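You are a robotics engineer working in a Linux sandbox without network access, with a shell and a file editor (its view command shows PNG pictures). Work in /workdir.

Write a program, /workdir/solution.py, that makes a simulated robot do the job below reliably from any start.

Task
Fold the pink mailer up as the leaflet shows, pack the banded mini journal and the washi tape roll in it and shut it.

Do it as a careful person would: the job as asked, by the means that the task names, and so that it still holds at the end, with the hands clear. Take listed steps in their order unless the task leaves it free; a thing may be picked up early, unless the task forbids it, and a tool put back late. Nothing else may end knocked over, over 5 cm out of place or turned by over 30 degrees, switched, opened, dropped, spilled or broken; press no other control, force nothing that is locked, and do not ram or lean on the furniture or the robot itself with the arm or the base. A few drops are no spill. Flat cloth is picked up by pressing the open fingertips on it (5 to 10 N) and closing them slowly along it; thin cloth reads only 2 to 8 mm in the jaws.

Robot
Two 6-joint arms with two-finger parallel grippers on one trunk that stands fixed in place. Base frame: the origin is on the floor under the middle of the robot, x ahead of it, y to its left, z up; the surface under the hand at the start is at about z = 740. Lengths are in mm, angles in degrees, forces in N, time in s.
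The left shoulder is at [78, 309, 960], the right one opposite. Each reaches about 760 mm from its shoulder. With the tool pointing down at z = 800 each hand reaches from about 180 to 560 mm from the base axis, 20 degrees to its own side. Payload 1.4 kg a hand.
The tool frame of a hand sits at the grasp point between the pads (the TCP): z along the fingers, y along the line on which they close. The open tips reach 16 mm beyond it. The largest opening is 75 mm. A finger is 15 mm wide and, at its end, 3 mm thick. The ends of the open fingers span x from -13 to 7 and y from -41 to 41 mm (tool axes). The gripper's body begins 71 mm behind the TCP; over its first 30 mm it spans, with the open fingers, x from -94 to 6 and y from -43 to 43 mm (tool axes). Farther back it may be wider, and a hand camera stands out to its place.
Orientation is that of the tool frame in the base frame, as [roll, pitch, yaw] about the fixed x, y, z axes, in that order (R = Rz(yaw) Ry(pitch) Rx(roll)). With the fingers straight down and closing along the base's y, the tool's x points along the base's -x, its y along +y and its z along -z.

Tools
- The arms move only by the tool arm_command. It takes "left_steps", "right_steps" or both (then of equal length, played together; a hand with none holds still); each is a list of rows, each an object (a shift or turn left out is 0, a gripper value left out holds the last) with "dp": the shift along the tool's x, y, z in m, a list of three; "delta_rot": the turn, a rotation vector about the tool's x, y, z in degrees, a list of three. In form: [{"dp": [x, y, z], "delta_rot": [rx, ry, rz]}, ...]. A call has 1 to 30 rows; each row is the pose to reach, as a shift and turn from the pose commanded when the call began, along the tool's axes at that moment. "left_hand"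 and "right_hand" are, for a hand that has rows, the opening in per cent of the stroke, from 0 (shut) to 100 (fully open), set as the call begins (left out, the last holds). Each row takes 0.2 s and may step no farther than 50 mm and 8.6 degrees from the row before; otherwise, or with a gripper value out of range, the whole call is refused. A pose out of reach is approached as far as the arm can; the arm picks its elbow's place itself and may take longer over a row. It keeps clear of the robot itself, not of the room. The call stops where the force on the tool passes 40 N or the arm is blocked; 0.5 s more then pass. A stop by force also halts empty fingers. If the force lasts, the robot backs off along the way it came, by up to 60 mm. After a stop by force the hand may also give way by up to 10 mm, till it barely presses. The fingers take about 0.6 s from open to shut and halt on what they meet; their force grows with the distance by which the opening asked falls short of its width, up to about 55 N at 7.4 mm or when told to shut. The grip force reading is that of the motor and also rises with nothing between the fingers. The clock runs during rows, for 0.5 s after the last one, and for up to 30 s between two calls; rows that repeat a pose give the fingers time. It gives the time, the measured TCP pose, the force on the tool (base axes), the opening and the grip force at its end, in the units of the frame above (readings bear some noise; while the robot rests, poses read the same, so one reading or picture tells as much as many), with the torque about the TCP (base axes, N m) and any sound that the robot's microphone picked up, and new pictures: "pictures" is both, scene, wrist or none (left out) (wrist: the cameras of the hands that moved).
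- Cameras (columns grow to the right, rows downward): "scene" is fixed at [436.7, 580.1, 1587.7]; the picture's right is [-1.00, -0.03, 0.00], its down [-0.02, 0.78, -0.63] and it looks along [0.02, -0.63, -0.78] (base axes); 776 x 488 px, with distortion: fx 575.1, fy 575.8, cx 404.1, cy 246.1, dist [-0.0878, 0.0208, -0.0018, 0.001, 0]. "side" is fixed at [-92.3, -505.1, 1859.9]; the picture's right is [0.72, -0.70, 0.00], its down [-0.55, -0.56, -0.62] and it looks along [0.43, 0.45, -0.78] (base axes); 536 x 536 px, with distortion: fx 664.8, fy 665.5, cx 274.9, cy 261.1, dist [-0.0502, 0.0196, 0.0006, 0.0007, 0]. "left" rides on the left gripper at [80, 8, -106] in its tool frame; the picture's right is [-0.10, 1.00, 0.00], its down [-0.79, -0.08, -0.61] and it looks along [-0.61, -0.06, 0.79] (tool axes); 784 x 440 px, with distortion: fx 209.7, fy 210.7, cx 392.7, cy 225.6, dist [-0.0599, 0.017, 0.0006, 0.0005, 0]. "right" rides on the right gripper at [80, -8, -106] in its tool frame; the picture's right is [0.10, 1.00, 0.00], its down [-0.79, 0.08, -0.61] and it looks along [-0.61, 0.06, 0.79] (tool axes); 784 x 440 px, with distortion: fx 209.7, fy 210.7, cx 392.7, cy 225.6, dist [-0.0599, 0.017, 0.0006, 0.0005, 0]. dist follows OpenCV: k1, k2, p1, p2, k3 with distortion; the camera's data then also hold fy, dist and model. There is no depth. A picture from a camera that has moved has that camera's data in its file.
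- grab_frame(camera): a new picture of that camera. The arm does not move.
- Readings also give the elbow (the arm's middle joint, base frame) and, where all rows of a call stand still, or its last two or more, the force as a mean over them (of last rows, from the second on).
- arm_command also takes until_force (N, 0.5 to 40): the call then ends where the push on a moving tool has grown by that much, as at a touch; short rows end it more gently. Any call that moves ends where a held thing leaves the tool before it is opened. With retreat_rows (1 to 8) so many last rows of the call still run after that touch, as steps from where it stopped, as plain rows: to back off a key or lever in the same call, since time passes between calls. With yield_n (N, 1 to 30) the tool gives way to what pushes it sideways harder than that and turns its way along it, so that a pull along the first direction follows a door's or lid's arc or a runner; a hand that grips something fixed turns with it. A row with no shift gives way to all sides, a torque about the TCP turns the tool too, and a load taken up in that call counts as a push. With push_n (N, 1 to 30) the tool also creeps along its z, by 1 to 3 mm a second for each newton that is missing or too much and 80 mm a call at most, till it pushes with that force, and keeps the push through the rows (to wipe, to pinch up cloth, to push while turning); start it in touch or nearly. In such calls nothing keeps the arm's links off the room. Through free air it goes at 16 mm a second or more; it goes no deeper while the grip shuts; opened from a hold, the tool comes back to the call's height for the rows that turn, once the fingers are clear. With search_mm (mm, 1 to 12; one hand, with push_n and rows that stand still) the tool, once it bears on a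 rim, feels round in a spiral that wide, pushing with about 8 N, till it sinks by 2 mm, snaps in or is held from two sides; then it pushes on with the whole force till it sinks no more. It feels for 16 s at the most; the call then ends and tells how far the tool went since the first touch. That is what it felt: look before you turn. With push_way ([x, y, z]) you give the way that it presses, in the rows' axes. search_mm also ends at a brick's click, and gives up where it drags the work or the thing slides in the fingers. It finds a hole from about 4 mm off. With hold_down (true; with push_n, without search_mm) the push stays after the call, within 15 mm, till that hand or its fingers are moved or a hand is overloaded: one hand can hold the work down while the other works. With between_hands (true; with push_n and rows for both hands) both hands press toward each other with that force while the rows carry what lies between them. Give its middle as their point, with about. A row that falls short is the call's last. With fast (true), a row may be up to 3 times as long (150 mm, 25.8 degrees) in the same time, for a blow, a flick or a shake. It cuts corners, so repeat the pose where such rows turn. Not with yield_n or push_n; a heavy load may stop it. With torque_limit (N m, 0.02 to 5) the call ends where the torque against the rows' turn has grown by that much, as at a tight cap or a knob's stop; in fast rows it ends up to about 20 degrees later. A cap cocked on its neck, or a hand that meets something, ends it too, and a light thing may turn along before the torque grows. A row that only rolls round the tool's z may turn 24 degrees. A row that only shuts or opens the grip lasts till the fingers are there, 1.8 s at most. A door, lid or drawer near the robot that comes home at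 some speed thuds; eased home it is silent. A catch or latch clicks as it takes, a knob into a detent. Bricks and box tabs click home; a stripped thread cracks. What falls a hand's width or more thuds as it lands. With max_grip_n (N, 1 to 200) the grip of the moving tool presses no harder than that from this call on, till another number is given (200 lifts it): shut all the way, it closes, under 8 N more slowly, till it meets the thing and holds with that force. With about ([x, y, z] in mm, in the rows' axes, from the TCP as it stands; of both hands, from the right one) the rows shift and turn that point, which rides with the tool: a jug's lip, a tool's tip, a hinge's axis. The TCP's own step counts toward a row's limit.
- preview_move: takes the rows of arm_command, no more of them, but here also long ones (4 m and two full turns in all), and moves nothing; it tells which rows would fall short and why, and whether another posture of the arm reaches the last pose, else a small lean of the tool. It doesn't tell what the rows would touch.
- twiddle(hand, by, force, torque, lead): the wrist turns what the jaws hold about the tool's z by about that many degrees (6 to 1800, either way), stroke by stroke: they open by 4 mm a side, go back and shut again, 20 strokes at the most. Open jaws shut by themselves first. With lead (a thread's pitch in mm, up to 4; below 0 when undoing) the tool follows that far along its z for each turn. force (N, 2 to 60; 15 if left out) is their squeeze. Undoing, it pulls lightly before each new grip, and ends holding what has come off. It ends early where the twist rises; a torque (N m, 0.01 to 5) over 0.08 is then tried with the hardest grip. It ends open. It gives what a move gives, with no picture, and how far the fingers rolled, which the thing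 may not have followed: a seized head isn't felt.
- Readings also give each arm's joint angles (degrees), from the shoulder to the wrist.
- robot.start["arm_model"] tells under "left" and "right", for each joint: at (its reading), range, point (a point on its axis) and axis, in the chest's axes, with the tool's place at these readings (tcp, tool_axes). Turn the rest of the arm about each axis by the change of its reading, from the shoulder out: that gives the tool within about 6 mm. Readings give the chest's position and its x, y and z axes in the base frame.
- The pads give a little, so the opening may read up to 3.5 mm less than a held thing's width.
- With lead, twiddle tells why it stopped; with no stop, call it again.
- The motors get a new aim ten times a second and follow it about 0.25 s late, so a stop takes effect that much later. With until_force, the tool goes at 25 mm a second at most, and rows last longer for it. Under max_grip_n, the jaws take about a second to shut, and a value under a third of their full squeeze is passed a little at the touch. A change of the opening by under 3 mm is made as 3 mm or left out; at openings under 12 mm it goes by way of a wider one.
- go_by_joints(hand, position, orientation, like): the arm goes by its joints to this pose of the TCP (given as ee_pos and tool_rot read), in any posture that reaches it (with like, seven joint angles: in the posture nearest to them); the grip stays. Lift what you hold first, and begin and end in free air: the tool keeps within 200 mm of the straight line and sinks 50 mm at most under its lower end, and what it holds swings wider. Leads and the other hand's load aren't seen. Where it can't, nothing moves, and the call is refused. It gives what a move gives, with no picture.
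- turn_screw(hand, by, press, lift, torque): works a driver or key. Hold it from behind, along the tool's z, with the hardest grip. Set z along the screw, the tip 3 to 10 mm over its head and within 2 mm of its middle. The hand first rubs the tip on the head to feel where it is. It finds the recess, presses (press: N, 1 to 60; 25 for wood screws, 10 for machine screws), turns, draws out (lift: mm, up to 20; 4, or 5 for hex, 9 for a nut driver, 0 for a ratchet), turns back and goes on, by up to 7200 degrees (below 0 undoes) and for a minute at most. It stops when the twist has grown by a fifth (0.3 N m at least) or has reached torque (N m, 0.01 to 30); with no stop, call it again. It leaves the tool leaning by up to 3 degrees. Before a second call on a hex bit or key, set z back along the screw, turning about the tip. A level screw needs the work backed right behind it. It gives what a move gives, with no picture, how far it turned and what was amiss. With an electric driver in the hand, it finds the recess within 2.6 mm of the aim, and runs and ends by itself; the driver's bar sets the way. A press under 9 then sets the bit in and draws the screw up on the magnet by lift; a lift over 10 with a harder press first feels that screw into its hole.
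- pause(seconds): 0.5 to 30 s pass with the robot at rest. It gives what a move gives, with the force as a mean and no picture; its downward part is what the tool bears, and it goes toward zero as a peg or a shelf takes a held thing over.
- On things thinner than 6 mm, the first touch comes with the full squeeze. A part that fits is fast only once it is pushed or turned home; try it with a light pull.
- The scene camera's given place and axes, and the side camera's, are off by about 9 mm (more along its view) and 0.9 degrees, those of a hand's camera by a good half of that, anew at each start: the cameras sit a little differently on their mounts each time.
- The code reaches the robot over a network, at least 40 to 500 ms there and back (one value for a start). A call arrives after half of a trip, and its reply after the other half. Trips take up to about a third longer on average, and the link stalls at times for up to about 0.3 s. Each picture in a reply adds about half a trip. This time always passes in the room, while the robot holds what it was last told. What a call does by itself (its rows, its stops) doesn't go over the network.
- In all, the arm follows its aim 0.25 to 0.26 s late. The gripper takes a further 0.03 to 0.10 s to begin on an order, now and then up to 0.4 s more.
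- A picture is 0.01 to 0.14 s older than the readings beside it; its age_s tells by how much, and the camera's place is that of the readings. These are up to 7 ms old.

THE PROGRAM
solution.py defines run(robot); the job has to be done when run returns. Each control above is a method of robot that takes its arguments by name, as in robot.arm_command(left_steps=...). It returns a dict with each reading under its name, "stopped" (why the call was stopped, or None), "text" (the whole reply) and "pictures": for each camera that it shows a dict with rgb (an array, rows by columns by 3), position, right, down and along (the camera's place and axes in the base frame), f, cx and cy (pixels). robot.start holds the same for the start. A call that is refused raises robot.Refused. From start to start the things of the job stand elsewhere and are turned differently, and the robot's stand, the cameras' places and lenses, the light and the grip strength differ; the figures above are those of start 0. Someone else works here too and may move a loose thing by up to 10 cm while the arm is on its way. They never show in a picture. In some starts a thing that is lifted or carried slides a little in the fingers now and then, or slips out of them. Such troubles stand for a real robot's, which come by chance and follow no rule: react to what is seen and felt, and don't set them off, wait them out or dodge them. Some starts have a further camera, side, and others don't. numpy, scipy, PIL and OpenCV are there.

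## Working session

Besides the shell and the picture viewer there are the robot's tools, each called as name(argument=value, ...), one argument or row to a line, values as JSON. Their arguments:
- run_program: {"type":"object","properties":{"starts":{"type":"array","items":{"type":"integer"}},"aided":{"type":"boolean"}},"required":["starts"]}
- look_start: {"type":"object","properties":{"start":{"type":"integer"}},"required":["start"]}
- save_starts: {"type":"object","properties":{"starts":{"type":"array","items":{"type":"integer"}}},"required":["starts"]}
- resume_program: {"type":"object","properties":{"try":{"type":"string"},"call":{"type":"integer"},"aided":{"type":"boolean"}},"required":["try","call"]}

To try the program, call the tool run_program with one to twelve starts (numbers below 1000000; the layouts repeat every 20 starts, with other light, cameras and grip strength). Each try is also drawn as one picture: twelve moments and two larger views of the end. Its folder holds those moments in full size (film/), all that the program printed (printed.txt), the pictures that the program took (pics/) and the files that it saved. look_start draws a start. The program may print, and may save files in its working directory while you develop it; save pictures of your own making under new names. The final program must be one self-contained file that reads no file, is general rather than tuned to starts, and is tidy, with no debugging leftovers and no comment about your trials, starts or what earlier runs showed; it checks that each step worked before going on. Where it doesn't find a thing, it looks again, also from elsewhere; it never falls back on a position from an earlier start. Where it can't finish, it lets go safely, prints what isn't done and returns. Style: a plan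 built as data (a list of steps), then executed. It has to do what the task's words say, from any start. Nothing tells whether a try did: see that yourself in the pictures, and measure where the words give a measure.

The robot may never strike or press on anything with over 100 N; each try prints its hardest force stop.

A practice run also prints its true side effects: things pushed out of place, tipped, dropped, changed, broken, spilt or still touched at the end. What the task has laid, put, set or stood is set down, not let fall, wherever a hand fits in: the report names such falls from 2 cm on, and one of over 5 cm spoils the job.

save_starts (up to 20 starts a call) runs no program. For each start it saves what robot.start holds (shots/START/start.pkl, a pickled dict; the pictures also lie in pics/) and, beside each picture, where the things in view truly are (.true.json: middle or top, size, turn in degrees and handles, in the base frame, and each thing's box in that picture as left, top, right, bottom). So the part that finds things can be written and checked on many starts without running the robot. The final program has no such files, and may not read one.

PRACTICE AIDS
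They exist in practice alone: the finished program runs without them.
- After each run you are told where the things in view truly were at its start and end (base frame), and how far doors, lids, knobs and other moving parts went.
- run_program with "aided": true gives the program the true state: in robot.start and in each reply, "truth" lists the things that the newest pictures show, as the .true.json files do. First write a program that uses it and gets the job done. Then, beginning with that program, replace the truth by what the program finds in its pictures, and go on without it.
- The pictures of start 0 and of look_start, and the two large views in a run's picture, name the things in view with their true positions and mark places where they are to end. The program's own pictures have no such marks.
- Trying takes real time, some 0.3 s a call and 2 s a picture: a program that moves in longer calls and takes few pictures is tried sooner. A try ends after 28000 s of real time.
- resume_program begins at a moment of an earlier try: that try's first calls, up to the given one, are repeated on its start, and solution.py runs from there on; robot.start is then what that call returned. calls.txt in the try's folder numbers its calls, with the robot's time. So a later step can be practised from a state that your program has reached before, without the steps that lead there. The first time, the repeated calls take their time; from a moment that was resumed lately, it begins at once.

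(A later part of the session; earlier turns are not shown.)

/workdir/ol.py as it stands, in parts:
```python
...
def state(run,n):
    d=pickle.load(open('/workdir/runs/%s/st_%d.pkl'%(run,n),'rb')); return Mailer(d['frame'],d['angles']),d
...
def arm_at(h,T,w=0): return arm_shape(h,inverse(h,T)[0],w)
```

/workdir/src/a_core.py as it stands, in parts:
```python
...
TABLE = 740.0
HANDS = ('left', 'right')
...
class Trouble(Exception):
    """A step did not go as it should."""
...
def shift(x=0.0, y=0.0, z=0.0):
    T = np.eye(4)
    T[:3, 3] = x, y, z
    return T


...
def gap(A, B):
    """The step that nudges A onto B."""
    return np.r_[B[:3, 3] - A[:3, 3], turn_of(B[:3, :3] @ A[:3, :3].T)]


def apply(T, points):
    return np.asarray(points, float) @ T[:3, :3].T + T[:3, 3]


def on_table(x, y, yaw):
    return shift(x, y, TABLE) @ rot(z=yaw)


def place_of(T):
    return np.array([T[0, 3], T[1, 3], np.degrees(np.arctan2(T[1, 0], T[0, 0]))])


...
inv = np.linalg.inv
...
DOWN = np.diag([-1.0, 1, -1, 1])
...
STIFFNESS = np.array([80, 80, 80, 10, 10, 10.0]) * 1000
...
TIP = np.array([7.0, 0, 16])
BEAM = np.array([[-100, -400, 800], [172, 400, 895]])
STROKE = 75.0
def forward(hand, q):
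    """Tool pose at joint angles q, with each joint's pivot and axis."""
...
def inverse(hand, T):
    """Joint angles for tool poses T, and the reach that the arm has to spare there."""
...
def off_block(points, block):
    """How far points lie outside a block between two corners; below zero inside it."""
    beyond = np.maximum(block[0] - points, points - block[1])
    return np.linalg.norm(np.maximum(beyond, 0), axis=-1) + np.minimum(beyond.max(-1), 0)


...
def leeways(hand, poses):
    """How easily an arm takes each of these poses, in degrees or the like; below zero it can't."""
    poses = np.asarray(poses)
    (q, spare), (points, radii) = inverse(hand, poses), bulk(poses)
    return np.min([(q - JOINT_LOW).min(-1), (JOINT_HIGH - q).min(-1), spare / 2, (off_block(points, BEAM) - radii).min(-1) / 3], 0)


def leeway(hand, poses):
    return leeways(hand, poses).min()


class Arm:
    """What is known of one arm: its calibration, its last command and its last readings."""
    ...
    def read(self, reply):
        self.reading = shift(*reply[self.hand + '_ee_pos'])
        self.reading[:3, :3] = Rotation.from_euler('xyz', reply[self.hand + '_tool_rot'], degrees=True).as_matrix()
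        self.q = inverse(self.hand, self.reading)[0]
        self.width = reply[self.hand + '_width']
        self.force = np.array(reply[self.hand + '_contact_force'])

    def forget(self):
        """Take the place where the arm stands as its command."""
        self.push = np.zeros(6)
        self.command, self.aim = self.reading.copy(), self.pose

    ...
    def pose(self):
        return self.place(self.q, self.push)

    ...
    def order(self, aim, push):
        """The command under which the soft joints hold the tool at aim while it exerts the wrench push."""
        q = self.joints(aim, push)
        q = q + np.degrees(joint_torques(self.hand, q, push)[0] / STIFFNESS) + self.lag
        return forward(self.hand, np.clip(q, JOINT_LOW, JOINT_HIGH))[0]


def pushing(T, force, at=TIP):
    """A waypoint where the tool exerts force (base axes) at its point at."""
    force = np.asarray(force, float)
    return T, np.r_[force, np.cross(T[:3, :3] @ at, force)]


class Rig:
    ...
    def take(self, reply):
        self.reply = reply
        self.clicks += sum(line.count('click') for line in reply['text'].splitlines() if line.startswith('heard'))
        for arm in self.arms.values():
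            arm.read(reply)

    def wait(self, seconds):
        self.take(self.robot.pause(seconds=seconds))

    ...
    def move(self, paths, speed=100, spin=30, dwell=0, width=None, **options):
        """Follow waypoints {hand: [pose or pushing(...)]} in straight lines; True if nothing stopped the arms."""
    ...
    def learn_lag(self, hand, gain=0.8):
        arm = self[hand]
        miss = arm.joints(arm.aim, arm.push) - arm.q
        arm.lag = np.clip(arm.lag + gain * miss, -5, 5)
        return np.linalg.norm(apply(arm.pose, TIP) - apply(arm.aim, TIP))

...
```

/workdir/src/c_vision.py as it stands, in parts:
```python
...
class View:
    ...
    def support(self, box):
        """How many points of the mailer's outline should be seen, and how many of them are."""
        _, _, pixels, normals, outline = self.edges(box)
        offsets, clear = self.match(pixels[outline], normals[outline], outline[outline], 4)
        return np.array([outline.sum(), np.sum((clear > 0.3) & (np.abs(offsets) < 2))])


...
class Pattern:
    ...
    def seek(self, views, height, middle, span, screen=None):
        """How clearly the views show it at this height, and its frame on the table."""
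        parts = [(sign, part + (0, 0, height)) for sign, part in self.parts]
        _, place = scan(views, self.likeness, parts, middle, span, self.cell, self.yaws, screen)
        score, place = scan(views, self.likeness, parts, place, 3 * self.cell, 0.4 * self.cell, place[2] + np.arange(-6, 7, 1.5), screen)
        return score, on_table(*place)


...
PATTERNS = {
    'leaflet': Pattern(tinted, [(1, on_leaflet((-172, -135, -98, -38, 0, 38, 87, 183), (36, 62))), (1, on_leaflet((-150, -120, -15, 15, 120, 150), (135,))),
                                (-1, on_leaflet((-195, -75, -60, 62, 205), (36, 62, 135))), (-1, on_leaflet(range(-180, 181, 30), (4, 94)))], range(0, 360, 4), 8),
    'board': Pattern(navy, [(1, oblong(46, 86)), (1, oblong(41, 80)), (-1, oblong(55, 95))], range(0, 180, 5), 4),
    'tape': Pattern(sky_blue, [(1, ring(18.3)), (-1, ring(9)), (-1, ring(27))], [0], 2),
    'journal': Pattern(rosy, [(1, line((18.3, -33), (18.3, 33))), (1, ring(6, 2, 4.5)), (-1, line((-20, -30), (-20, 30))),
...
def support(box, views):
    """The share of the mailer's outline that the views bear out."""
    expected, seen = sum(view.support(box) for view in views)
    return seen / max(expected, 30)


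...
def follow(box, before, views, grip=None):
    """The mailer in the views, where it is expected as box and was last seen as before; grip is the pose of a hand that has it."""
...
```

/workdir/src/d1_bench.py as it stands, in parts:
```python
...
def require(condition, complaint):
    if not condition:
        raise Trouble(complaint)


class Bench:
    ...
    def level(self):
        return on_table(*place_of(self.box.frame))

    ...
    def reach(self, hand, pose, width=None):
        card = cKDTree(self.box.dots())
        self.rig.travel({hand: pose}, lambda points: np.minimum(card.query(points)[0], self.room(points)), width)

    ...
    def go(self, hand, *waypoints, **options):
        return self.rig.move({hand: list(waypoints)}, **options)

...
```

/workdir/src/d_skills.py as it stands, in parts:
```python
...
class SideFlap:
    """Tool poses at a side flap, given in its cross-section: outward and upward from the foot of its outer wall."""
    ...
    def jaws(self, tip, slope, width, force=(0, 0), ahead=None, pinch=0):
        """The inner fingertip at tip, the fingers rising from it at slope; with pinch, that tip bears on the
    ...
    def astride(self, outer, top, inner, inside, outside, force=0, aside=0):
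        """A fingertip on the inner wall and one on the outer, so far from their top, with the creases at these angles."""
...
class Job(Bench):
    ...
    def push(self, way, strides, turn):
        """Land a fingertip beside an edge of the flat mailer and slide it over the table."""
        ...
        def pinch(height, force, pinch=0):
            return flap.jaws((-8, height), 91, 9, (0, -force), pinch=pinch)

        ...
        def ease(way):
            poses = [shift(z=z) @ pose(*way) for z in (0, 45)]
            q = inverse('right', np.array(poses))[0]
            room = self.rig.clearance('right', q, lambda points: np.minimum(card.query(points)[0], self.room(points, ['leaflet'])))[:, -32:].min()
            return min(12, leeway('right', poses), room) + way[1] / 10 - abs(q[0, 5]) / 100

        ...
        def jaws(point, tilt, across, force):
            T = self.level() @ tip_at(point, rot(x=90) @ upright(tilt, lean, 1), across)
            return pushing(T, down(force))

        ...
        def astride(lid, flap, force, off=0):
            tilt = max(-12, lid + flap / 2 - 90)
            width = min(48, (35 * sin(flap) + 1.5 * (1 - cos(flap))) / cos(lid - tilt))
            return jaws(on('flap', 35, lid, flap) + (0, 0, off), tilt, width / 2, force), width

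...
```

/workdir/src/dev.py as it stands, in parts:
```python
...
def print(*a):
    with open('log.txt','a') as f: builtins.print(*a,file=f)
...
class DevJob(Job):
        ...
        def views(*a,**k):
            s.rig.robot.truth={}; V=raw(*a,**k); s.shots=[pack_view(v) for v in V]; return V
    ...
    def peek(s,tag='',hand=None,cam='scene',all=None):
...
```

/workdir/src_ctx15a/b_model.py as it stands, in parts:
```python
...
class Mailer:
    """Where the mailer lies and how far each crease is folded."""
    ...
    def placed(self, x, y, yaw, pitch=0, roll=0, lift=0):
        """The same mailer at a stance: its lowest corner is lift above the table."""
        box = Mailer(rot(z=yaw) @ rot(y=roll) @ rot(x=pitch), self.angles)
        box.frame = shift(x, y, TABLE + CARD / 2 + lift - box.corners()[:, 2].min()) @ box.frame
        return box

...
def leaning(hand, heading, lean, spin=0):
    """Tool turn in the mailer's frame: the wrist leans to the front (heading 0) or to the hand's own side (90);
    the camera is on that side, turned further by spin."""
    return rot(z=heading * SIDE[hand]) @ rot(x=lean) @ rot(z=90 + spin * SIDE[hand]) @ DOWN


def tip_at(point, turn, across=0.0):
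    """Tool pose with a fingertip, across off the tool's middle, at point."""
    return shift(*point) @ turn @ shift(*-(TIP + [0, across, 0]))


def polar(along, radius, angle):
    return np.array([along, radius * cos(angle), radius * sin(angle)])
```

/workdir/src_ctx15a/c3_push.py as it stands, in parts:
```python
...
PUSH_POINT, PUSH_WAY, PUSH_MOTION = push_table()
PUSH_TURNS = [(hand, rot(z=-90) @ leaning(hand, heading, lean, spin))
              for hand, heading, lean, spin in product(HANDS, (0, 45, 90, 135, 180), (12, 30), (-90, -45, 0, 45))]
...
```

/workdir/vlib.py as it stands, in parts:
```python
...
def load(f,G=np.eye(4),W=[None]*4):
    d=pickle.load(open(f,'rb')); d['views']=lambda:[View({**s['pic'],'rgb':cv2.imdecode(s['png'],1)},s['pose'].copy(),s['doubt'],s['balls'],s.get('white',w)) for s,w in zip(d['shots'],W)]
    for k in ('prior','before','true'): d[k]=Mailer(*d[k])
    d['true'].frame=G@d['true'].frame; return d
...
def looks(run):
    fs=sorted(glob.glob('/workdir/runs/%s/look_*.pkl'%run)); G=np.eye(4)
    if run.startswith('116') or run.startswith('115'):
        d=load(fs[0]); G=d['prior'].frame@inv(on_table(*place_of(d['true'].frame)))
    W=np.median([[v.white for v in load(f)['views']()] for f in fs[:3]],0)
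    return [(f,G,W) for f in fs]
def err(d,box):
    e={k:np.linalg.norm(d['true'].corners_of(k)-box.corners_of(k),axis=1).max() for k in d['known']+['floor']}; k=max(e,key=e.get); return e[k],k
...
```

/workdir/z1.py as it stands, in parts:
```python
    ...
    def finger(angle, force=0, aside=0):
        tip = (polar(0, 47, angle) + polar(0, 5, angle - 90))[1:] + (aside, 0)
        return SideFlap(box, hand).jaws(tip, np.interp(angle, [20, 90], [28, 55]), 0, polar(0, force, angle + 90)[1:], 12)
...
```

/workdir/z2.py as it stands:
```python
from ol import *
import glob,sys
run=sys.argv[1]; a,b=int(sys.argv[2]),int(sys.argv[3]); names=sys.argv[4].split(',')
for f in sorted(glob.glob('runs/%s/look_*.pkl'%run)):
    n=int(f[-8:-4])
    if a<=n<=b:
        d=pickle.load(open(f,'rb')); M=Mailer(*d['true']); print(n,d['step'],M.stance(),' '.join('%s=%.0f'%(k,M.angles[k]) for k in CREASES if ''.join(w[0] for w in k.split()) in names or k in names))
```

```bash
cd /workdir; for s in 24 27 22 25 29; do echo == $s; awk '/MARK.* stand2 /{f=1} f{print} /MARK.*roll2/{if(f)exit}' runs/120_start$s/log.txt | cut -c1-130 | grep -av "look [0-4] "; done
```

```text
== 24
MARK 449 stand2 t=772 [400  95 -88   0   0   0] front=90 back=89 lid=4 lfe=84 lbe=87 lo=49 lt=47 li=11 rfe=90 rbe=90 ro=90 rt=93 r
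  464 pinned | err [-3.7  0.4  1.9] F [ 3.5  1.2 16.5] w 0.0
  470 up | err [ 1.8 -1.6  0.5] F [-1.6  0.3 -0.1] w 57.3
  474 over | err [0.6 2.8 1.3] F [-2.7 -1.4 -1.8] w 25.8
476 STOP stopped in row 3 (left hand): the held thing left the tool; the comman
  478 w22 | err [6.3 0.5 0.5] F [ 1.3  1.4 -1.1] w 22.3
  481 shut | err [ 6.3 -6.3 -2.7] F [ 1.2  0.2 -0.2] w 8.5
  482 slid | err [ 8.4 -8.5  0.9] F [ 1.2 -0.9 14.6] w 8.5
  487 shut | err [ 3.3 -6.2 -1.9] F [-0.6 -0.2 -0.8] w 8.7
  488 slid | err [ 5.  -8.7  1.2] F [ 0.  -0.5 14.2] w 8.7
  493 shut | err [  0.9 -10.6  -5. ] F [ 1.3 -0.8 -0.1] w 9.2
  494 slid | err [  3.4 -19.3 -10.9] F [3.1 1.9 6.2] w 9.0
  497 open | err [ 6.4 -2.4  2.1] F [-0.2  0.7  0.8] w 26.0
  502 look 59 lw front=88(93) lw=0(40) lt=76(93) li=103(86) rw=-1(-12) off [-16  -7  19   0  15   4] 
  507 pressed | err [ -8.1 -21.2 -15.7] F [ 2.4  1.9 -2.5] w 9.4
  512 look 56 lw front=88(93) lw=0(41) lt=72(93) li=107(86) rw=-1(-14) off [ -8 -10  25  -1  11   6] 
MARK 512 roll2 t=870 [393  74 -94   0   0   1] front=93 back=93 lid=6 flap=8 lfe=90 lbe=90 lw=41 lo=90 lt=93 li=86 rfe=90 rbe=90 r
== 27
MARK 446 stand2 t=750 [392  95 -87   0   0  -1] front=88 back=88 lid=6 lfe=84 lbe=85 lo=46 lt=45 li=9 rfe=90 rbe=90 ro=90 rt=93 ri
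  460 pinned | err [-3.8  1.   1.7] F [ 5.3 -0.4 19.2] w 0.0
  463 up | err [2.  0.6 0.9] F [-2.3 -0.4  2.8] w 56.8
  467 over | err [0.3 1.1 3. ] F [-1.3 -2.   4.3] w 26.4
  469 w22 | err [ 5.6  3.6 -0.5] F [-1.4 -1.5 -1.1] w 22.7
  472 shut | err [-2.6 -4.9 -2.7] F [-1.8  0.9  0.2] w 8.8
473 !! left hand out of reach, approached as far as the arm can: row 8 (row 8: the arm would meet the robot's body; short by 6.0 m
  473 slid | err [0. 0. 0.] F [-0.6 -1.7 17.4] w 8.8
475 !! heard: click
  478 shut | err [ -5.  -17.4 -17.5] F [-0.4  1.9  4.7] w 9.9
479 !! left hand out of reach, approached as far as the arm can: row 1 (row 1: the arm would meet the robot's body; short by 5.0 m
  479 slid | err [0. 0. 0.] F [1.1 3.1 5.8] w 9.9
  481 open | err [ -9.3 -19.5 -12.8] F [ 2.4  2.3 -0.5] w 26.0
  486 look 48 lo lt=82(93) li=97(86) off [-14  -8  20   0  15   5] 
  491 pressed | err [-32.1 -39.1 -19.4] F [ 1.7  2.1 -5.2] w 9.0
  496 look 46 lo lid=4(-2) lo=90(71) li=99(76) rw=-1(7) off [-18  -8  19  -2  13   0] 
roll2: not folded far enough: left outer, left inner
MARK 496 TROUBLE roll2 t=819 [369 120 -81   0   0   4] front=87 back=93 flap=-6 lfe=90 lbe=90 lw=43 lo=71 lt=81 li=76 rfe=90 rbe=9
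== 22
MARK 518 stand2 t=875 [400  97 -87   0   0   0] front=88 back=90 lid=3 lfe=85 lbe=87 lo=48 lt=45 li=9 rfe=90 rbe=90 ro=90 rt=93 ri
  533 pinned | err [-3.6  0.8  2.2] F [ 4.9  0.5 17.4] w 0.0
  539 up | err [2.  0.8 1. ] F [-1.3 -2.8  0.5] w 56.6
  543 over | err [-0.2  2.7  2.6] F [-0.7 -1.3  2.2] w 26.2
  545 w22 | err [ 4.6  4.4 -0.7] F [ 0.7  1.  -0.4] w 23.1
  548 shut | err [-2.8  0.1 -1. ] F [0.8 1.9 0.8] w 9.2
549 !! heard: click
  549 slid | err [-3.1 -2.4 -4. ] F [1.7 2.5 8.2] w 9.2
  551 open | err [-1.5 -1.8 -1.3] F [-0.5 -0.6 -0.7] w 26.3
  559 pressed | err [-0.2  1.2  0.2] F [-0.4  0.4 13.8] w 0.0
MARK 564 roll2 t=936 [396 100 -87   0   0  -1] front=89 back=89 lid=3 lfe=90 lbe=90 lo=90 lt=93 li=86 rfe=90 rbe=90 ro=90 rt=93 ri
== 25
MARK 441 stand2 t=811 [400  95 -89   0   0   0] front=88 back=88 lid=8 flap=-5 lfe=86 lbe=87 lo=47 lt=48 li=11 rfe=90 rbe=90 ro=90
  456 pinned | err [-4.6  0.1  1.6] F [ 5.7 -2.2 14.7] w 0.0
  462 up | err [ 3.5 -2.  -0.2] F [-0.4  2.4 -1.5] w 57.0
  466 over | err [1.5 1.4 2. ] F [-0.8 -1.4  3.4] w 27.2
468 STOP stopped in row 5 (left hand): the held thing left the tool; the comman
  470 w22 | err [ 4.7 -0.2  0.9] F [ 0.8  0.5 -0.4] w 22.2
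  473 shut | err [ 0.1 -6.6 -1.1] F [-1.1 -0.2 -1.1] w 9.1
474 !! heard: click
  474 slid | err [ 2.4 -8.6 -0.1] F [ 1.5  1.9 13.3] w 9.3
  476 open | err [ 3.7 -4.   1. ] F [ 0.6  1.5 -1.1] w 26.4
  486 pressed | err [ 1.8 -0.4 -3. ] F [ 0.7  1.5 10. ] w 0.0
MARK 491 roll2 t=885 [396  94 -88   0   0  -1] front=89 back=90 lid=4 lfe=90 lbe=90 lo=90 lt=93 li=86 rfe=90 rbe=90 ro=90 rt=93 ri
== 29
MARK 469 stand2 t=872 [399  96 -87   0   0   0] front=88 back=89 lid=4 lfe=87 lbe=88 lo=48 lt=48 li=11 rfe=90 rbe=90 ro=90 rt=93 r
  483 pinned | err [-3.1  2.9  3.5] F [ 5.6  0.5 16.8] w 0.0
  486 up | err [-0.6  2.   1.2] F [-1.2  1.4 -0.3] w 56.9
  490 over | err [-0.9  1.9  1.3] F [-1.1 -1.7  3.1] w 26.0
492 STOP stopped in row 6 (left hand): the held thing left the tool; the comman
  494 w22 | err [ 4.5  3.3 -0.5] F [ 0.5  2.2 -0.8] w 21.1
  497 shut | err [ 2.3 -2.5 -3.7] F [ 0.8  0.6 -0.3] w 9.1
498 !! heard: click
  498 slid | err [ 3.9 -4.8 -3.2] F [ 1.6 -0.3 12.5] w 9.2
  500 open | err [-0.9 -3.4 -4.2] F [-1.3 -2.1  1.5] w 26.3
  510 pressed | err [ 2.1 -0.5 -1. ] F [ 0.7  1.1 10.4] w 0.0
MARK 515 roll2 t=945 [394  90 -86   0   0  -1] front=89 back=89 lid=3 lfe=90 lbe=90 lw=2 lo=90 lt=93 li=86 rfe=90 rbe=90 ro=90 rt=
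```

```bash
cd /workdir; cp -r src src_ctx16a; awk '/MARK.* roll2 /{f=1} f{print}' runs/120_start29/log.txt | cut -c1-110 | grep -av "look [0-4] \|wing [0-9]" | head -40; cat y2.py | head -40
```

```text
MARK 515 roll2 t=945 [394  90 -86   0   0  -1] front=89 back=89 lid=3 lfe=90 lbe=90 lw=2 lo=90 lt=93 li=86 rfe
  route lack -4 [-0.8 88.2 46.6 81. ] [ 80.  144.7 145.1 214.1]
  spot tape 2.12 [442.4 -79.6  -1.5]
  hover 1.05 [444.4 -81.6   1.5]
  gripped tape 37.6
535 STOP stopped in row 3 (right hand): the held thing left the tool; the comma
pack1: the tape is not in the hand
MARK 536 TROUBLE pack1 t=985 [394  90 -86   0   0  -1] front=89 back=89 lid=3 lfe=90 lbe=90 lw=2 lo=90 lt=93 l
MARK 552 regrouped t=1001 [391  85 -81   0   0  -1] front=89 back=89 lid=4 lfe=90 lbe=90 lo=90 lt=93 li=86 rfe
  spot tape 2.07 [428.4 -94.4  -6. ]
  hover 1.74 [429.6 -95.2   1.5]
  gripped tape 41.2
  582 down | err [-0.5 -0.7  1.9] F [-1.3 -0.3  0.6] w 41.2
MARK 588 pack1 t=1050 [392  85 -81   0   0  -1] front=89 back=89 lid=4 lfe=90 lbe=90 lo=90 lt=93 li=86 rfe=90 
  spot journal 1.99 [ 383.9 -152.6  144. ]
  hover 1.84 [ 383.9 -152.6  142.5]
  gripped journal 52.4
  614 down | err [-0.4 -0.1  2. ] F [ 1.3 -1.6  0.7] w 52.3
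MARK 620 pack2 t=1094 [392  85 -81   0   0   0] front=89 back=90 lid=4 lfe=90 lbe=90 lo=90 lt=93 li=86 rfe=90 
  629 pinned | err [-3.9  4.2  3.7] F [ 1.5 -2.  17.1] w 0.0
MARK 651 wing1 t=1158 [392  85 -81   0   0  -1] front=90 back=89 lid=3 lfe=90 lbe=90 lw=89 lo=90 lt=93 li=86 r
  665 pinned | err [ 2.  -0.7  0.2] F [ 3.3  1.6 11.7] w 0.0
wing2: the right hand cannot reach its place
MARK 665 TROUBLE wing2 t=1192 [392  84 -81   0   0  -2] front=90 back=90 lfe=90 lbe=90 lw=89 lo=90 lt=93 li=86
MARK 681 regrouped t=1212 [392  86 -81   0   0  -1] front=89 back=89 lid=3 lfe=90 lbe=90 lw=90 lo=90 lt=93 li=
  689 pinned | err [ 2.3 -1.7 -0.5] F [ 1.   1.2 15.6] w 0.0
wing2: the right hand cannot reach its place
MARK 689 TROUBLE wing2 t=1230 [392  84 -81   0   0  -1] front=90 back=90 lid=2 lfe=90 lbe=90 lw=89 lo=90 lt=93
MARK 705 regrouped t=1250 [392  85 -81   0   0  -1] front=89 back=89 lid=3 lfe=90 lbe=90 lw=89 lo=90 lt=93 li=
  713 pinned | err [ 0.8 -2.5 -0.4] F [-0.6  0.4 16.6] w 0.0
wing2: the right hand cannot reach its place
MARK 713 TROUBLE wing2 t=1268 [392  85 -81   0   0  -2] front=90 back=90 lid=2 lfe=90 lbe=90 lw=89 lo=90 lt=93
MARK 729 regrouped t=1288 [392  86 -81   0   0  -1] front=89 back=89 lid=3 lfe=90 lbe=90 lw=89 lo=90 lt=93 li=
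  737 pinned | err [ 1.7 -1.6 -0.5] F [ 1.7  0.7 16.3] w 0.0
wing2: the right hand cannot reach its place
MARK 737 TROUBLE wing2 t=1306 [392  85 -81   0   0  -2] front=90 back=90 lid=2 lfe=90 lbe=90 lw=89 lo=90 lt=93
MARK 753 regrouped t=1326 [392  85 -81   0   0  -1] front=89 back=89 lid=3 lfe=90 lbe=90 lw=90 lo=90 lt=93 li=
from ol import *
def arm_of(d,h):
    a=Arm.__new__(Arm); a.__dict__.update(d[h]); return a
for run,n in (('117_start16',161),('117_start3',143)):
    b,d=state(run,n); a=arm_of(d,'left'); name,grip=d['more']['grips']['left']
    print(run,gap(flap_grip('left')[1],grip), a.lag, a.errors)
    for place in ((365, 222, -80, 0, 0, 15), (368, 225, -62, -33)):
        g=b.placed(*place)
        for s in np.linspace(0,1,5):
            T=b.toward(g,s).panel(name)@grip; C=a.order(T,np.zeros(6)); q,sp=inverse('left',C); P,r=bulk(C)
            print(q,sp.round(),(off_block(P,BEAM)-r).min().round(),apply(C,[86,0,-118]),apply(C,WRIST))
        b=g
```

```bash
cd /workdir; python3 z2.py 120_start29 490 560 lt,rt; awk '/MARK 515/{f=1} f{print} /MARK 552/{exit}' runs/120_start29/log.txt | cut -c1-100; for s in 21 22 25 28 30; do echo $s; grep -a "MARK" runs/120_start$s/log.txt | grep -a "stand2\|roll2\|pack\|wing\|bend\|shut\|end" | cut -d' ' -f3- | cut -d']' -f1 | tr -s ' ' | cut -d' ' -f1,3-6| tr '\n' ';'; echo; done
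```

```text
505 roll2 [393.5  90.1 -86.    0.1   0.   -2.1] left top=81 right top=95
515 roll2 [392.8  90.  -86.1   0.1   0.   -2.1] left top=89 right top=95
546 pack1 [390.9  84.7 -81.5  -0.1  -0.1  -1.9] left top=89 right top=95
552 pack1 [390.8  84.7 -81.5  -0.   -0.1  -1.9] left top=89 right top=95
MARK 515 roll2 t=945 [394  90 -86   0   0  -1] front=89 back=89 lid=3 lfe=90 lbe=90 lw=2 lo=90 lt=93
  route lack -4 [-0.8 88.2 46.6 81. ] [ 80.  144.7 145.1 214.1]
  spot tape 2.12 [442.4 -79.6  -1.5]
  hover 1.05 [444.4 -81.6   1.5]
  gripped tape 37.6
535 STOP stopped in row 3 (right hand): the held thing left the tool; the comma
pack1: the tape is not in the hand
MARK 536 TROUBLE pack1 t=985 [394  90 -86   0   0  -1] front=89 back=89 lid=3 lfe=90 lbe=90 lw=2 lo=
  546 look 2 rw  
  552 look 2 ro li=90(86) 
MARK 552 regrouped t=1001 [391  85 -81   0   0  -1] front=89 back=89 lid=4 lfe=90 lbe=90 lo=90 lt=93
21
stand2 [399 97 -87 0;roll2 [392 89 -88 0;pack1 [391 85 -86 0;TROUBLE t=1024 [391 85 -86;TROUBLE t=1045 [391 84 -86;TROUBLE t=1065 [391 85 -86;TROUBLE t=1086 [391 85 -86;
22
stand2 [400 97 -87 0;roll2 [396 100 -87 0;pack1 [397 99 -86 0;pack2 [396 99 -87 -1;wing1 [396 100 -86 0;wing2 [397 99 -86 0;TROUBLE t=1226 [399 98 -86;TROUBLE t=1298 [397 96 -86;shut [396 93 -87 0;end [395 94 -87 0;
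25
stand2 [400 95 -89 0;roll2 [396 94 -88 0;pack1 [396 93 -88 0;pack2 [396 93 -88 0;wing1 [396 94 -88 0;wing2 [396 91 -88 0;TROUBLE t=1187 [396 92 -88;bend [392 89 -88 0;shut [390 90 -89 0;TROUBLE t=1357 [391 93 -89;shut [394 92 -86 0;end [394 94 -86 0;
28
stand2 [394 95 -88 0;roll2 [392 95 -89 0;pack1 [391 94 -89 0;pack2 [391 94 -89 0;wing1 [392 94 -89 0;wing2 [392 94 -89 0;bend [393 93 -88 0;shut [393 90 -89 0;end [393 91 -88 0;
30
stand2 [397 92 -88 0;roll2 [395 95 -88 0;pack1 [383 111 -93 -1;pack2 [380 119 -93 0;wing1 [400 93 -88 0;wing2 [401 92 -88 0;TROUBLE t=1085 [401 91 -87;bend [400 89 -88 0;shut [402 88 -89 0;end [402 89 -89 0;
```

```bash
cd /workdir; awk '/MARK.* roll2/{f=1} f{print} /MARK.* pack2/{exit}' runs/120_start30/log.txt | cut -c1-100; python3 z2.py 120_start30 540 640 lt,rw; python3 - <<'E'
import pickle
L=pickle.load(open('/workdir/layouts.pkl','rb'))
for k in (9,10,1): print(L[k])
E
```

```text
MARK 554 roll2 t=805 [395  95 -88   0   0  -1] front=89 back=90 lid=2 lfe=90 lbe=90 lo=90 lt=93 li=8
  route lack -4 [-1.5 89.2 50.7 89.7] [ 84.4 144.7 145.1 223.1]
  spot tape 1.55 [ 598.8 -129.6    1.5]
  hover 0.76 [ 598.  -130.8   -3. ]
  gripped tape 40.7
  578 look 3 ro off [ 1  0 -2  0  0  0] 
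  587 down | err [-0.3  0.7  2. ] F [-0.5  0.5  0.3] w 40.7
  593 look 4 rw off [ 0  0 -2  1  0  0] 
MARK 593 pack1 t=850 [383 111 -93  -1   0  -1] front=88 back=91 lid=4 lfe=90 lbe=90 lo=90 lt=93 li=8
  spot journal 1.05 [515.6 -83.6  62.5]
  hover 1.03 [517.6 -87.6  65.5]
  gripped journal 52.1
  616 look 3 front off [ 1  0 -2  0  0  0] 
  624 down | err [ 0.1 -0.1  3.1] F [1.1 1.1 0.2] w 52.1
  630 look 3 rfe off [ 0  0 -2  0  0  0] 
MARK 630 pack2 t=886 [380 119 -93   0   0  -1] front=88 back=91 lid=4 lfe=90 lbe=90 lo=90 lt=93 li=8
544 roll2 [394.9  93.4 -88.2   0.   -0.   -2.4] left top=80 right wing=-1
554 roll2 [394.7  94.  -88.2  -0.    0.   -2.5] left top=90 right wing=-1
578 pack1 [382.6 111.  -92.7  -0.    0.1  -2.5] left top=90 right wing=2
593 pack1 [382.6 110.9 -92.7  -0.    0.1  -2.5] left top=90 right wing=2
616 pack2 [380.  119.3 -92.8  -0.    0.1  -2.5] left top=90 right wing=1
630 pack2 [380.1 119.3 -92.8  -0.1   0.1  -2.5] left top=90 right wing=1
638 wing1 [369.7 117.4 -92.1  -8.6  -0.5  -0.1] left top=90 right wing=1
{'mailer': (312.0, 171.0, -74.0), 'journal': (383.0, -154.0, 143.0), 'tape': (445.0, -81.0), 'board': (np.float64(408.8938116158212), np.float64(-123.51212503298466), 139.0), 'leaflet': array([607.95489524, 268.75468459, -82.28980429])}
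{'mailer': (364.0, 108.0, -19.0), 'journal': (519.0, -88.0, 65.0), 'tape': (603.0, -133.0), 'board': (np.float64(554.2591988011513), np.float64(-106.88885650061675), 61.0), 'leaflet': array([552.35335322, 291.7504129 , -53.69167326])}
{'mailer': (373.0, 236.0, -127.0), 'journal': (391.0, -109.0, 63.0), 'tape': (473.0, -158.0), 'board': (np.float64(425.336609321918), np.float64(-129.51821776553638), 59.0), 'leaflet': array([664.89174796, 218.1134343 , -81.48080474])}
```

```bash
cd /workdir; cat vlib.py | head -30; cat x2.py
```

```text
import pickle,json,glob,time,sys
for _f in ('a_core','b_model','c_vision','c2_eyes'): exec(open('/workdir/src/%s.py'%_f).read())
np.set_printoptions(precision=2, suppress=True, linewidth=200)
def draw(view,box,scale=2,reach=4):
    im=cv2.resize(view.picture['rgb'][...,::-1].copy(),None,fx=scale,fy=scale,interpolation=cv2.INTER_CUBIC)
    i,P,uv,n,o=view.edges(box); off,cl=view.match(uv,n,o,reach)
    for p,a,b,c in zip(uv,o,off,cl):
        good=c>0.3 and abs(b)<1.5
        cv2.circle(im,tuple(np.round((p+.5)*scale-.5).astype(int).tolist()),2 if scale>1 else 1,((0,200,0) if a else (255,160,0)) if good else ((0,0,255) if a else (0,220,255)),-1)
    return im,uv
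def crop(im,uv,scale=2,m=25):
    if not len(uv): return im[:50,:50]
    lo=np.maximum(uv.min(0)-m,0)*scale; hi=(uv.max(0)+m)*scale; return im[int(lo[1]):int(hi[1]),int(lo[0]):int(hi[0])]
def sheet(ims,path,W=1560):
    rows=[[]]
    for im in ims:
        if sum(i.shape[1] for i in rows[-1])+im.shape[1]>W and rows[-1]: rows.append([])
        rows[-1].append(im)
    out=[]
    for r in rows:
        H=max(i.shape[0] for i in r); x=np.hstack([np.pad(i,((0,H-i.shape[0]),(0,4),(0,0))) for i in r])[:,:W]; out.append(np.pad(x,((0,4),(0,W-x.shape[1]),(0,0))))
    cv2.imwrite(path,np.vstack(out))
def load(f,G=np.eye(4),W=[None]*4):
    d=pickle.load(open(f,'rb')); d['views']=lambda:[View({**s['pic'],'rgb':cv2.imdecode(s['png'],1)},s['pose'].copy(),s['doubt'],s['balls'],s.get('white',w)) for s,w in zip(d['shots'],W)]
    for k in ('prior','before','true'): d[k]=Mailer(*d[k])
    d['true'].frame=G@d['true'].frame; return d
def short(n): return ''.join(w[0] for w in n.split()) if ' ' in n else n
def looks(run):
    fs=sorted(glob.glob('/workdir/runs/%s/look_*.pkl'%run)); G=np.eye(4)
    if run.startswith('116') or run.startswith('115'):
from vlib import *
from multiprocessing import Pool
cv2.setNumThreads(1)
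NOSIDE=len(sys.argv)>3
def grip(d):
    if 'grip' in d: return d['grip']
    if not d['held']: return None
    n='lid' if d['step'] in('roll','move') else 'left inner'; return d['prior'].panel(n)@(tip_at((-55,78,0),upright(0,-32,1)) if n=='lid' else tip_at((-25,37,0),upright(0,18,-1)))
def one(a):
    d=load(*a); V=d['views']()[:3 if NOSIDE else 4]; t0=time.time(); b=follow(d['prior'],d['before'],V,grip(d)); e,k=err(d,b)
    return a[0].split('/')[-2][4:]+':'+a[0][-7:-4],d['step'],e,k,err(d,d['prior'])[0],adiff(d,b),support(b,V),time.time()-t0
A=[a for r in sys.argv[1].split(',') for a in looks(r)]
with Pool(2) as p: R=p.map(one,A)
for r in R:
    if r[2]>float(sys.argv[2]): print('%s %s %.0f %s (prior %.0f) %s sup %.2f'%(r[0],r[1],r[2],short(r[3]),r[4],r[5],r[6]))
print(len(R),'err pct',np.percentile([r[2] for r in R],[50,75,90]),'sup',np.percentile([r[6] for r in R],[0,5,50]),'time',np.mean([r[7] for r in R]))
```

```bash
cd /workdir; cat > x4.py <<'E'
from vlib import *
from multiprocessing import Pool
cv2.setNumThreads(1)
def one(a):
    d=load(*a); V=d['views'](); t0=time.time(); b=follow(d['prior'],d['before'],V,d['grip']); e,k=err(d,b)
    return a[0].split('/')[-2][4:]+':'+a[0][-8:-4],d['step'],e,k,support(b,V)
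A=[a for r in sys.argv[1].split(',') for a in looks(r)[::int(sys.argv[2])]]
with Pool(2) as p: R=p.map(one,A)
good=[r for r in R if r[2]<10]; bad=[r for r in R if r[2]>=10]
print(len(good),np.percentile([r[4] for r in good],[0,1,5,50]),[(r[0],r[1],round(r[4],2)) for r in sorted(good,key=lambda r:r[4])[:5]])
print([(r[0][5:],r[1],int(r[2]),round(float(r[4]),2)) for r in bad][:40])
E
time python3 x4.py 120_start21,120_start22,120_start24,120_start25,120_start27,120_start28,120_start30,120_start31 3
```

```text
162 [0.72 0.79 0.85 0.94] [('start30:0252', 'front', np.float64(0.72)), ('start28:0200', 'front', np.float64(0.73)), ('start25:0257', 'scoop2', np.float64(0.82)), ('start27:0585', 'roll2', np.float64(0.84)), ('start24:0150', 'back', np.float64(0.84))]
[('21:0710', 'pack2', 12, 0.99), ('21:0743', 'pack2', 12, 0.98), ('21:0791', 'pack2', 12, 0.99), ('24:0502', 'roll2', 59, 0.21), ('24:0554', 'pack1', 143, 0.11), ('24:0583', 'lfe', 141, 0.31), ('24:0607', 'roll', 137, 0.4), ('24:0636', 'front', 135, 0.36), ('24:0659', 'front', 133, 0.41), ('24:0687', 'front', 134, 0.42), ('27:0496', 'roll2', 45, 0.31), ('27:0523', 'roll2', 39, 0.56), ('27:0545', 'roll2', 11, 0.83), ('31:0376', 'roll', 114, 0.16), ('31:0404', 'rbe', 166, 0.2), ('31:0427', 'back', 180, 0.16), ('31:0455', 'back', 189, 0.18), ('31:0478', 'back', 190, 0.14)]
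real	0m58.154s
user	1m41.086s
sys	0m3.469s
```

```bash
cd /workdir; cat > p1.py <<'E'
import re
def sub(f,a,b,n=1):
    s=open('src/%s.py'%f).read(); assert s.count(a)>=1,(f,a); assert n==0 or s.count(a)==n,(f,a,s.count(a)); open('src/%s.py'%f,'w').write(s.replace(a,b))
E
cat > p2.py <<'E'
from p1 import sub
# shoulders
sub('a_core',"STROKE = 75.0\n","SHOULDER = np.array([70, 300, 945])\nSTROKE = 75.0\n")
sub('a_core','''def bulk(poses):''','''def off_trunk(points):
    """How far points lie from the beam that bears the arms, and from the shoulders."""
    x, y, z = np.moveaxis(points, -1, 0)
    return np.minimum(off_block(points, BEAM), np.linalg.norm(np.stack([x, np.abs(y), z], -1) - SHOULDER, axis=-1) - 65)


def bulk(poses):''')
sub('a_core',"(off_block(points, BEAM) - radii).min(-1) / 3], 0)","(off_trunk(points) - radii).min(-1) / 3], 0)")
sub('a_core',"at[:, 2] - TABLE - 5, off_block(at, BEAM), between","at[:, 2] - TABLE - 5, off_trunk(at), between")
# known commands
sub('a_core','''        self.forget()
        self.command[:3, :3] = DOWN[:3, :3]
''','''        self.forget()
''')
sub('a_core','''        self.push = np.zeros(6)
        self.command, self.aim = self.reading.copy(), self.pose
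''','''        self.push, self.agreed = np.zeros(6), False
        self.command, self.aim = self.reading.copy(), self.pose
''')
sub('a_core','''        for arm in lapsed:
            arm.forget()
        if pressing:
            reply = self.reply
            self.move(pressing, speed=60)
            self.reply = reply
''','''        for arm in lapsed:
            self.agree(arm.hand)
        if pressing:
            self.move(pressing, speed=60)

    def agree(self, hand):
        """Command the pose where the arm stands in full, so that the robot counts later steps from the same pose."""
        arm = self[hand]
        arm.forget()
        with suppress(self.robot.Refused):
            turn = Rotation.from_matrix(arm.command[:3, :3]).as_euler('xyz', degrees=True)
            self.take(self.robot.go_by_joints(hand=hand, position=arm.command[:3, 3].tolist(), orientation=turn.tolist(), like=self.reply[hand + '_joint angles']))
            arm.agreed = True
        print('  agreed', hand, arm.agreed, gap(arm.command, arm.reading), self.reply['stopped'])  #dev
''')
sub('a_core','''                raise Trouble('the %s hand cannot reach its place' % hand)
''','''                raise Trouble('the %s hand cannot reach its place' % hand)
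            if not self[hand].agreed:
                self.agree(hand)
''')
sub('a_core','''            moves = [(0, 0, 0), (0, 0, 35), -45 * T[:3, 2], (0, 50 * out, 35), (0, 0, 80), (0, 90 * out, 60), (30, 0, 140),
                     (-50, 60 * out, 120), (20, 140 * out, 120), (0, 60 * out, 220)]''','''            moves = [(0, 0, 0), (0, 0, 35), -45 * T[:3, 2], (0, 30 * out, 10), (0, 65 * out, 12), (0, 50 * out, 35), (0, 0, 80),
                     (0, 90 * out, 60), (30, 0, 140), (-50, 60 * out, 120), (20, 140 * out, 120), (0, 60 * out, 220)]''')
# pushes
sub('a_core','''def hand_shape(width):''','''def digging(hand, T, way):
    """By how much friction presses a fingertip that slides along way into the table, for each newton of it."""
    T, pivots, axes = forward(hand, inverse(hand, T)[0])
    speeds = np.cross(axes, apply(T, TIP) - pivots)
    give = speeds[:, 2] / STIFFNESS @ speeds
    return give @ way / give[2]


def hand_shape(width):''')
sub('c3_push',"(p, k, ease[:, p, k].argmax()))","(p, k, ease[:, p, k]))")
sub('c3_push',"(way of pushing, strides, turn of the hand))","(way of pushing, strides, ease of each turn of the hand))")
sub('d_skills','''    def push(self, way, strides, turn):
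        """Land a fingertip beside an edge of the flat mailer and slide it over the table."""
        hand, turn = PUSH_TURNS[turn]

''','''    def push(self, way, strides, eases):
        """Land a fingertip beside an edge of the flat mailer and slide it over the table, trailing if it can."""
        def merit(choice):
            (hand, turn), ease = choice
            ends = self.level() @ PUSH_MOTION[way, [0, strides]]
            dig = max(digging(hand, tip_at(apply(F, PUSH_POINT[way]), turn), F[:3, :3] @ PUSH_WAY[way]) for F in ends)
            return min(ease, 14) - 14 * abs(dig + 0.35)

        (hand, turn), _ = max((choice for choice in zip(PUSH_TURNS, eases) if choice[1] > 6), key=merit)

''')
sub('d_skills','''        self.go(hand, *[finger(stride, 0, 0, 4, 3) for stride in range(strides + 1)], speed=45)
        self.rig.learn_lag(hand, 0.6)
        self.go(hand, finger(strides, 0, 0, 2, 3))
        self.rig[hand].lag *= 0.3
        self.go(hand, finger(strides, 4, 3), finger(strides, 12, 50), speed=70)
        self.box = Mailer(self.level() @ PUSH_MOTION[way, strides], self.box.angles)
''','''        if self.go(hand, *[finger(stride, 0, 0, 4, 3) for stride in range(strides + 1)], speed=40):
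            self.rig.learn_lag(hand, 0.6)
            self.go(hand, finger(strides, 0, 0, 2, 3), speed=25)
        self.rig[hand].lag *= 0.3
        T, back = self.rig[hand].pose, finger(strides, 4)[0][:3, 3] - finger(strides)[0][:3, 3]
        self.go(hand, shift(*back + (0, 0, 4)) @ T, shift(*3 * back + (0, 0, 50)) @ T, speed=60)
        self.box = Mailer(self.level() @ PUSH_MOTION[way, strides], self.box.angles)
''')
# leaflet
sub('c_vision',"range(0, 360, 4), 8),","range(-150, -29, 4), 8),")
sub('d1_bench','''        score, frame = PATTERNS['leaflet'].seek(views, 0, (620, 150), 240, self.box)
        if score > 0.5:
            self.fixtures['leaflet'] = frame
        for hand in HANDS[::-1]:''','''        self.find_leaflet(views)
        for hand in HANDS[::-1]:''')
sub('d1_bench','''        score, frame = PATTERNS['leaflet'].seek(views, 0, (620, 150), 240, self.box)
        print('  leaflet', round(score, 2), place_of(frame), place_of(self.fixtures.get('leaflet', frame)))  #dev
        if score > 0.5:
            self.fixtures['leaflet'] = frame
''','''        self.find_leaflet(views + eyes.views(HANDS))
''')
sub('d1_bench','''    def survey(self):''','''    def find_leaflet(self, views):
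        """The leaflet stands behind the mailer and faces the robot."""
        score, frame = PATTERNS['leaflet'].seek(views, 0, (660, 150), 200, self.box)
        print('  leaflet', round(score, 2), place_of(frame))  #dev
        if score > 0.4:
            self.fixtures['leaflet'] = frame

    def survey(self):''')
sub('d1_bench','''                self.reach(hand, pose, STROKE)
                self.go(hand, pose)
''','''                with suppress(Trouble):
                    self.reach(hand, pose, STROKE)
                self.go(hand, self.rig[hand].aim)
''')
sub('d1_bench','''        self.box = self.seen = follow(self.box, self.seen, views, next((self.rig[hand].pose for hand in self.grips), None))
''','''        box = follow(self.box, self.seen, views, next((self.rig[hand].pose for hand in self.grips), None))
        require(support(box, views) > 0.58, 'the mailer does not look as it should')
        self.box = self.seen = box
''')
# scoop, stand, roll
sub('d_skills',"[(42, 78, 2, 7)]])","[(42, 78, 2, 7)], [(42 + 4 * attempt, 78, 2, 7)]])")
sub('d_skills',"tip = (polar(0, 47, angle) + polar(0, 5, angle - 90))[1:] + (aside, 0)","tip = (polar(0, np.interp(angle, [30, 75], [47, 43]), angle) + polar(0, 5, angle - 90))[1:] + (aside, 0)")
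sub('d_skills','''            self.rig.learn_lag(hand, 0.6)
        self.go(hand, finger(89, 3))
        self.rig.wait(10)
''','''            self.rig.learn_lag(hand, 0.4)
        for _ in range(3):
            self.go(hand, finger(89, 3), dwell=2)
            self.rig.learn_lag(hand, 0.7)
        self.rig.wait(8)
''')
sub('d_skills','''        (ready, _), width = flap.astride(55, 70, 14, 42, 20, aside=45)
        self.reach(hand, ready, width)
''','''        slant = sum(self.box.angles[hand + part] for part in (' outer', ' top', ' inner'))
        (ready, _), width = flap.astride(55, 70, 14, 42, 20, aside=45 + 1.6 * max(0, 105 - slant))
        self.reach(hand, ready, width)
''')
sub('d_skills','''        for attempt in range(3):
            for width in (5, 11, 8):
                self.go(hand, pinch(17, 2, 2), width=width, speed=15, dwell=3)
            require(arm.width < 12, 'the %s wall did not close on its ears' % hand)
            self.peek('shut', hand, all=[hand + ' outer', hand + ' top', hand + ' inner'])  #dev
            self.go(hand, pinch(16, 6, 7), pinch(12, 15, 7), speed=15, dwell=3)
            self.peek('slid', hand, all=[hand + ' outer', hand + ' top', hand + ' inner'])  #dev
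            self.go(hand, pinch(12, 2, 2), speed=30)
            middle = apply(inv(flap.frame) @ arm.pose, TIP - [0, 0, 26])[1]
            self.box = Mailer(shift(*flap.frame[:3, 1] * (middle + 3.2)) @ self.box.frame, self.box.angles)
            flap = SideFlap(self.box, hand)
            if self.rig.clicks > clicks:
                break
            self.go(hand, flap.jaws((-10, 17), 91, 13), width=13, speed=30, dwell=2)
''','''        for width in (5, 11, 8):
            self.go(hand, pinch(17, 2, 2), width=width, speed=15, dwell=3)
        require(arm.width < 12, 'the %s wall did not close on its ears' % hand)
        self.peek('shut', hand, all=[hand + ' outer', hand + ' top', hand + ' inner'])  #dev
        self.go(hand, pinch(16, 6, 7), pinch(12, 13, 7), speed=15, dwell=3)
        self.peek('slid', hand, all=[hand + ' outer', hand + ' top', hand + ' inner'])  #dev
        self.go(hand, pinch(12, 2, 2), speed=30)
        middle = apply(inv(flap.frame) @ arm.pose, TIP - [0, 0, 26])[1]
        self.box = Mailer(shift(*flap.frame[:3, 1] * (middle + 3.2)) @ self.box.frame, self.box.angles)
        flap = SideFlap(self.box, hand)
''')
sub('d_skills',"flap, arm, clicks = SideFlap(self.box, hand), self.rig[hand], self.rig.clicks","flap, arm = SideFlap(self.box, hand), self.rig[hand]")
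E
python3 p2.py; cat > z4.py <<'E'
from ol import *
def arm_of(d,h):
    a=Arm.__new__(Arm); a.__dict__.update(d[h]); return a
for run,n in (('120_start27',446),('120_start24',449)):
  box,d=state(run,n); L,Rr=arm_of(d,'left'),arm_of(d,'right')
  for place in ((392,95,-87),(400,92,-87),(408,92,-87),(408,92,-82),(408,92,-92)):
    box=box.placed(*place); flap=SideFlap(box,'left'); lev=on_table(*place)
    W=[flap.astride(*r)[0] for r in ((55,70,14,42,20,1),(86,70,16,41,20,1),(89,92,64,42,40,1))]+[flap.jaws((-31,11),90,33),flap.jaws((-8,12),91,9,(0,-13),pinch=7),flap.jaws((-3.5,59),90,0,(0,-14),15),flap.jaws((-16.5,68),90,26,ahead=28)]
    C=[L.order(*w) for w in W]; o=[]
    for pin in ((25,-15,60),(40,-15,70)):
        T=lev@tip_at((pin[0],pin[1],3),leaning('right',pin[2],35)); c=Rr.order(*pushing(T,lev[:3,:3]@(-3,0,-17))); far=arm_at('right',c)
        o+=[np.array([(np.linalg.norm(arm_at('left',x,30)[:,None,:3]-far[:,:3],axis=2)-far[:,3]-arm_at('left',x,30)[:,3:]).min() for x in C]).round(),round(leeway('right',[c]),1)]
    print(place,leeways('left',np.array(C)).round(),*o)
E
python3 z4.py
```

```text
(392, 95, -87) [17.  9. 12. 13. -2. -1.  9.] [105.  67.  46.  35.  48.  63.  57.] 31.4 [115.  76.  61.  55.  68.  83.  78.] 38.6
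(400, 92, -87) [20. 12. 15. 15.  1.  2. 12.] [104.  67.  46.  35.  48.  63.  57.] 33.7 [114.  76.  60.  55.  68.  84.  78.] 41.0
(408, 92, -87) [23. 14. 18. 18.  3.  4. 14.] [104.  67.  46.  35.  49.  63.  58.] 36.1 [114.  76.  60.  55.  69.  84.  79.] 43.4
(408, 92, -82) [17. 12. 16. 16.  2.  3. 12.] [103.  65.  48.  38.  49.  68.  61.] 40.4 [112.  74.  56.  54.  70.  89.  81.] 45.6
(408, 92, -92) [23. 17. 20. 20.  6.  6. 17.] [106.  68.  44.  33.  49.  57.  55.] 32.2 [116.  79.  64.  53.  69.  78.  76.] 39.6
(392, 95, -87) [20. 10. 14. 14.  0.  1. 10.] [91. 57. 40. 28. 42. 54. 53.] 31.0 [100.  65.  53.  48.  62.  76.  73.] 39.2
(400, 92, -87) [22. 13. 16. 17.  3.  4. 13.] [91. 56. 40. 29. 42. 55. 53.] 33.4 [100.  65.  53.  48.  62.  76.  74.] 41.7
(408, 92, -87) [24. 16. 19. 19.  5.  6. 16.] [91. 56. 41. 29. 43. 55. 54.] 35.8 [100.  65.  53.  49.  63.  76.  75.] 44.1
(408, 92, -82) [19. 13. 17. 18.  3.  4. 13.] [89. 54. 40. 32. 44. 61. 58.] 40.0 [98. 63. 49. 47. 65. 82. 75.] 47.0
(408, 92, -92) [23. 19. 21. 22.  8.  8. 18.] [92. 58. 37. 26. 42. 49. 51.] 31.9 [102.  68.  57.  46.  62.  70.  71.] 39.3
```

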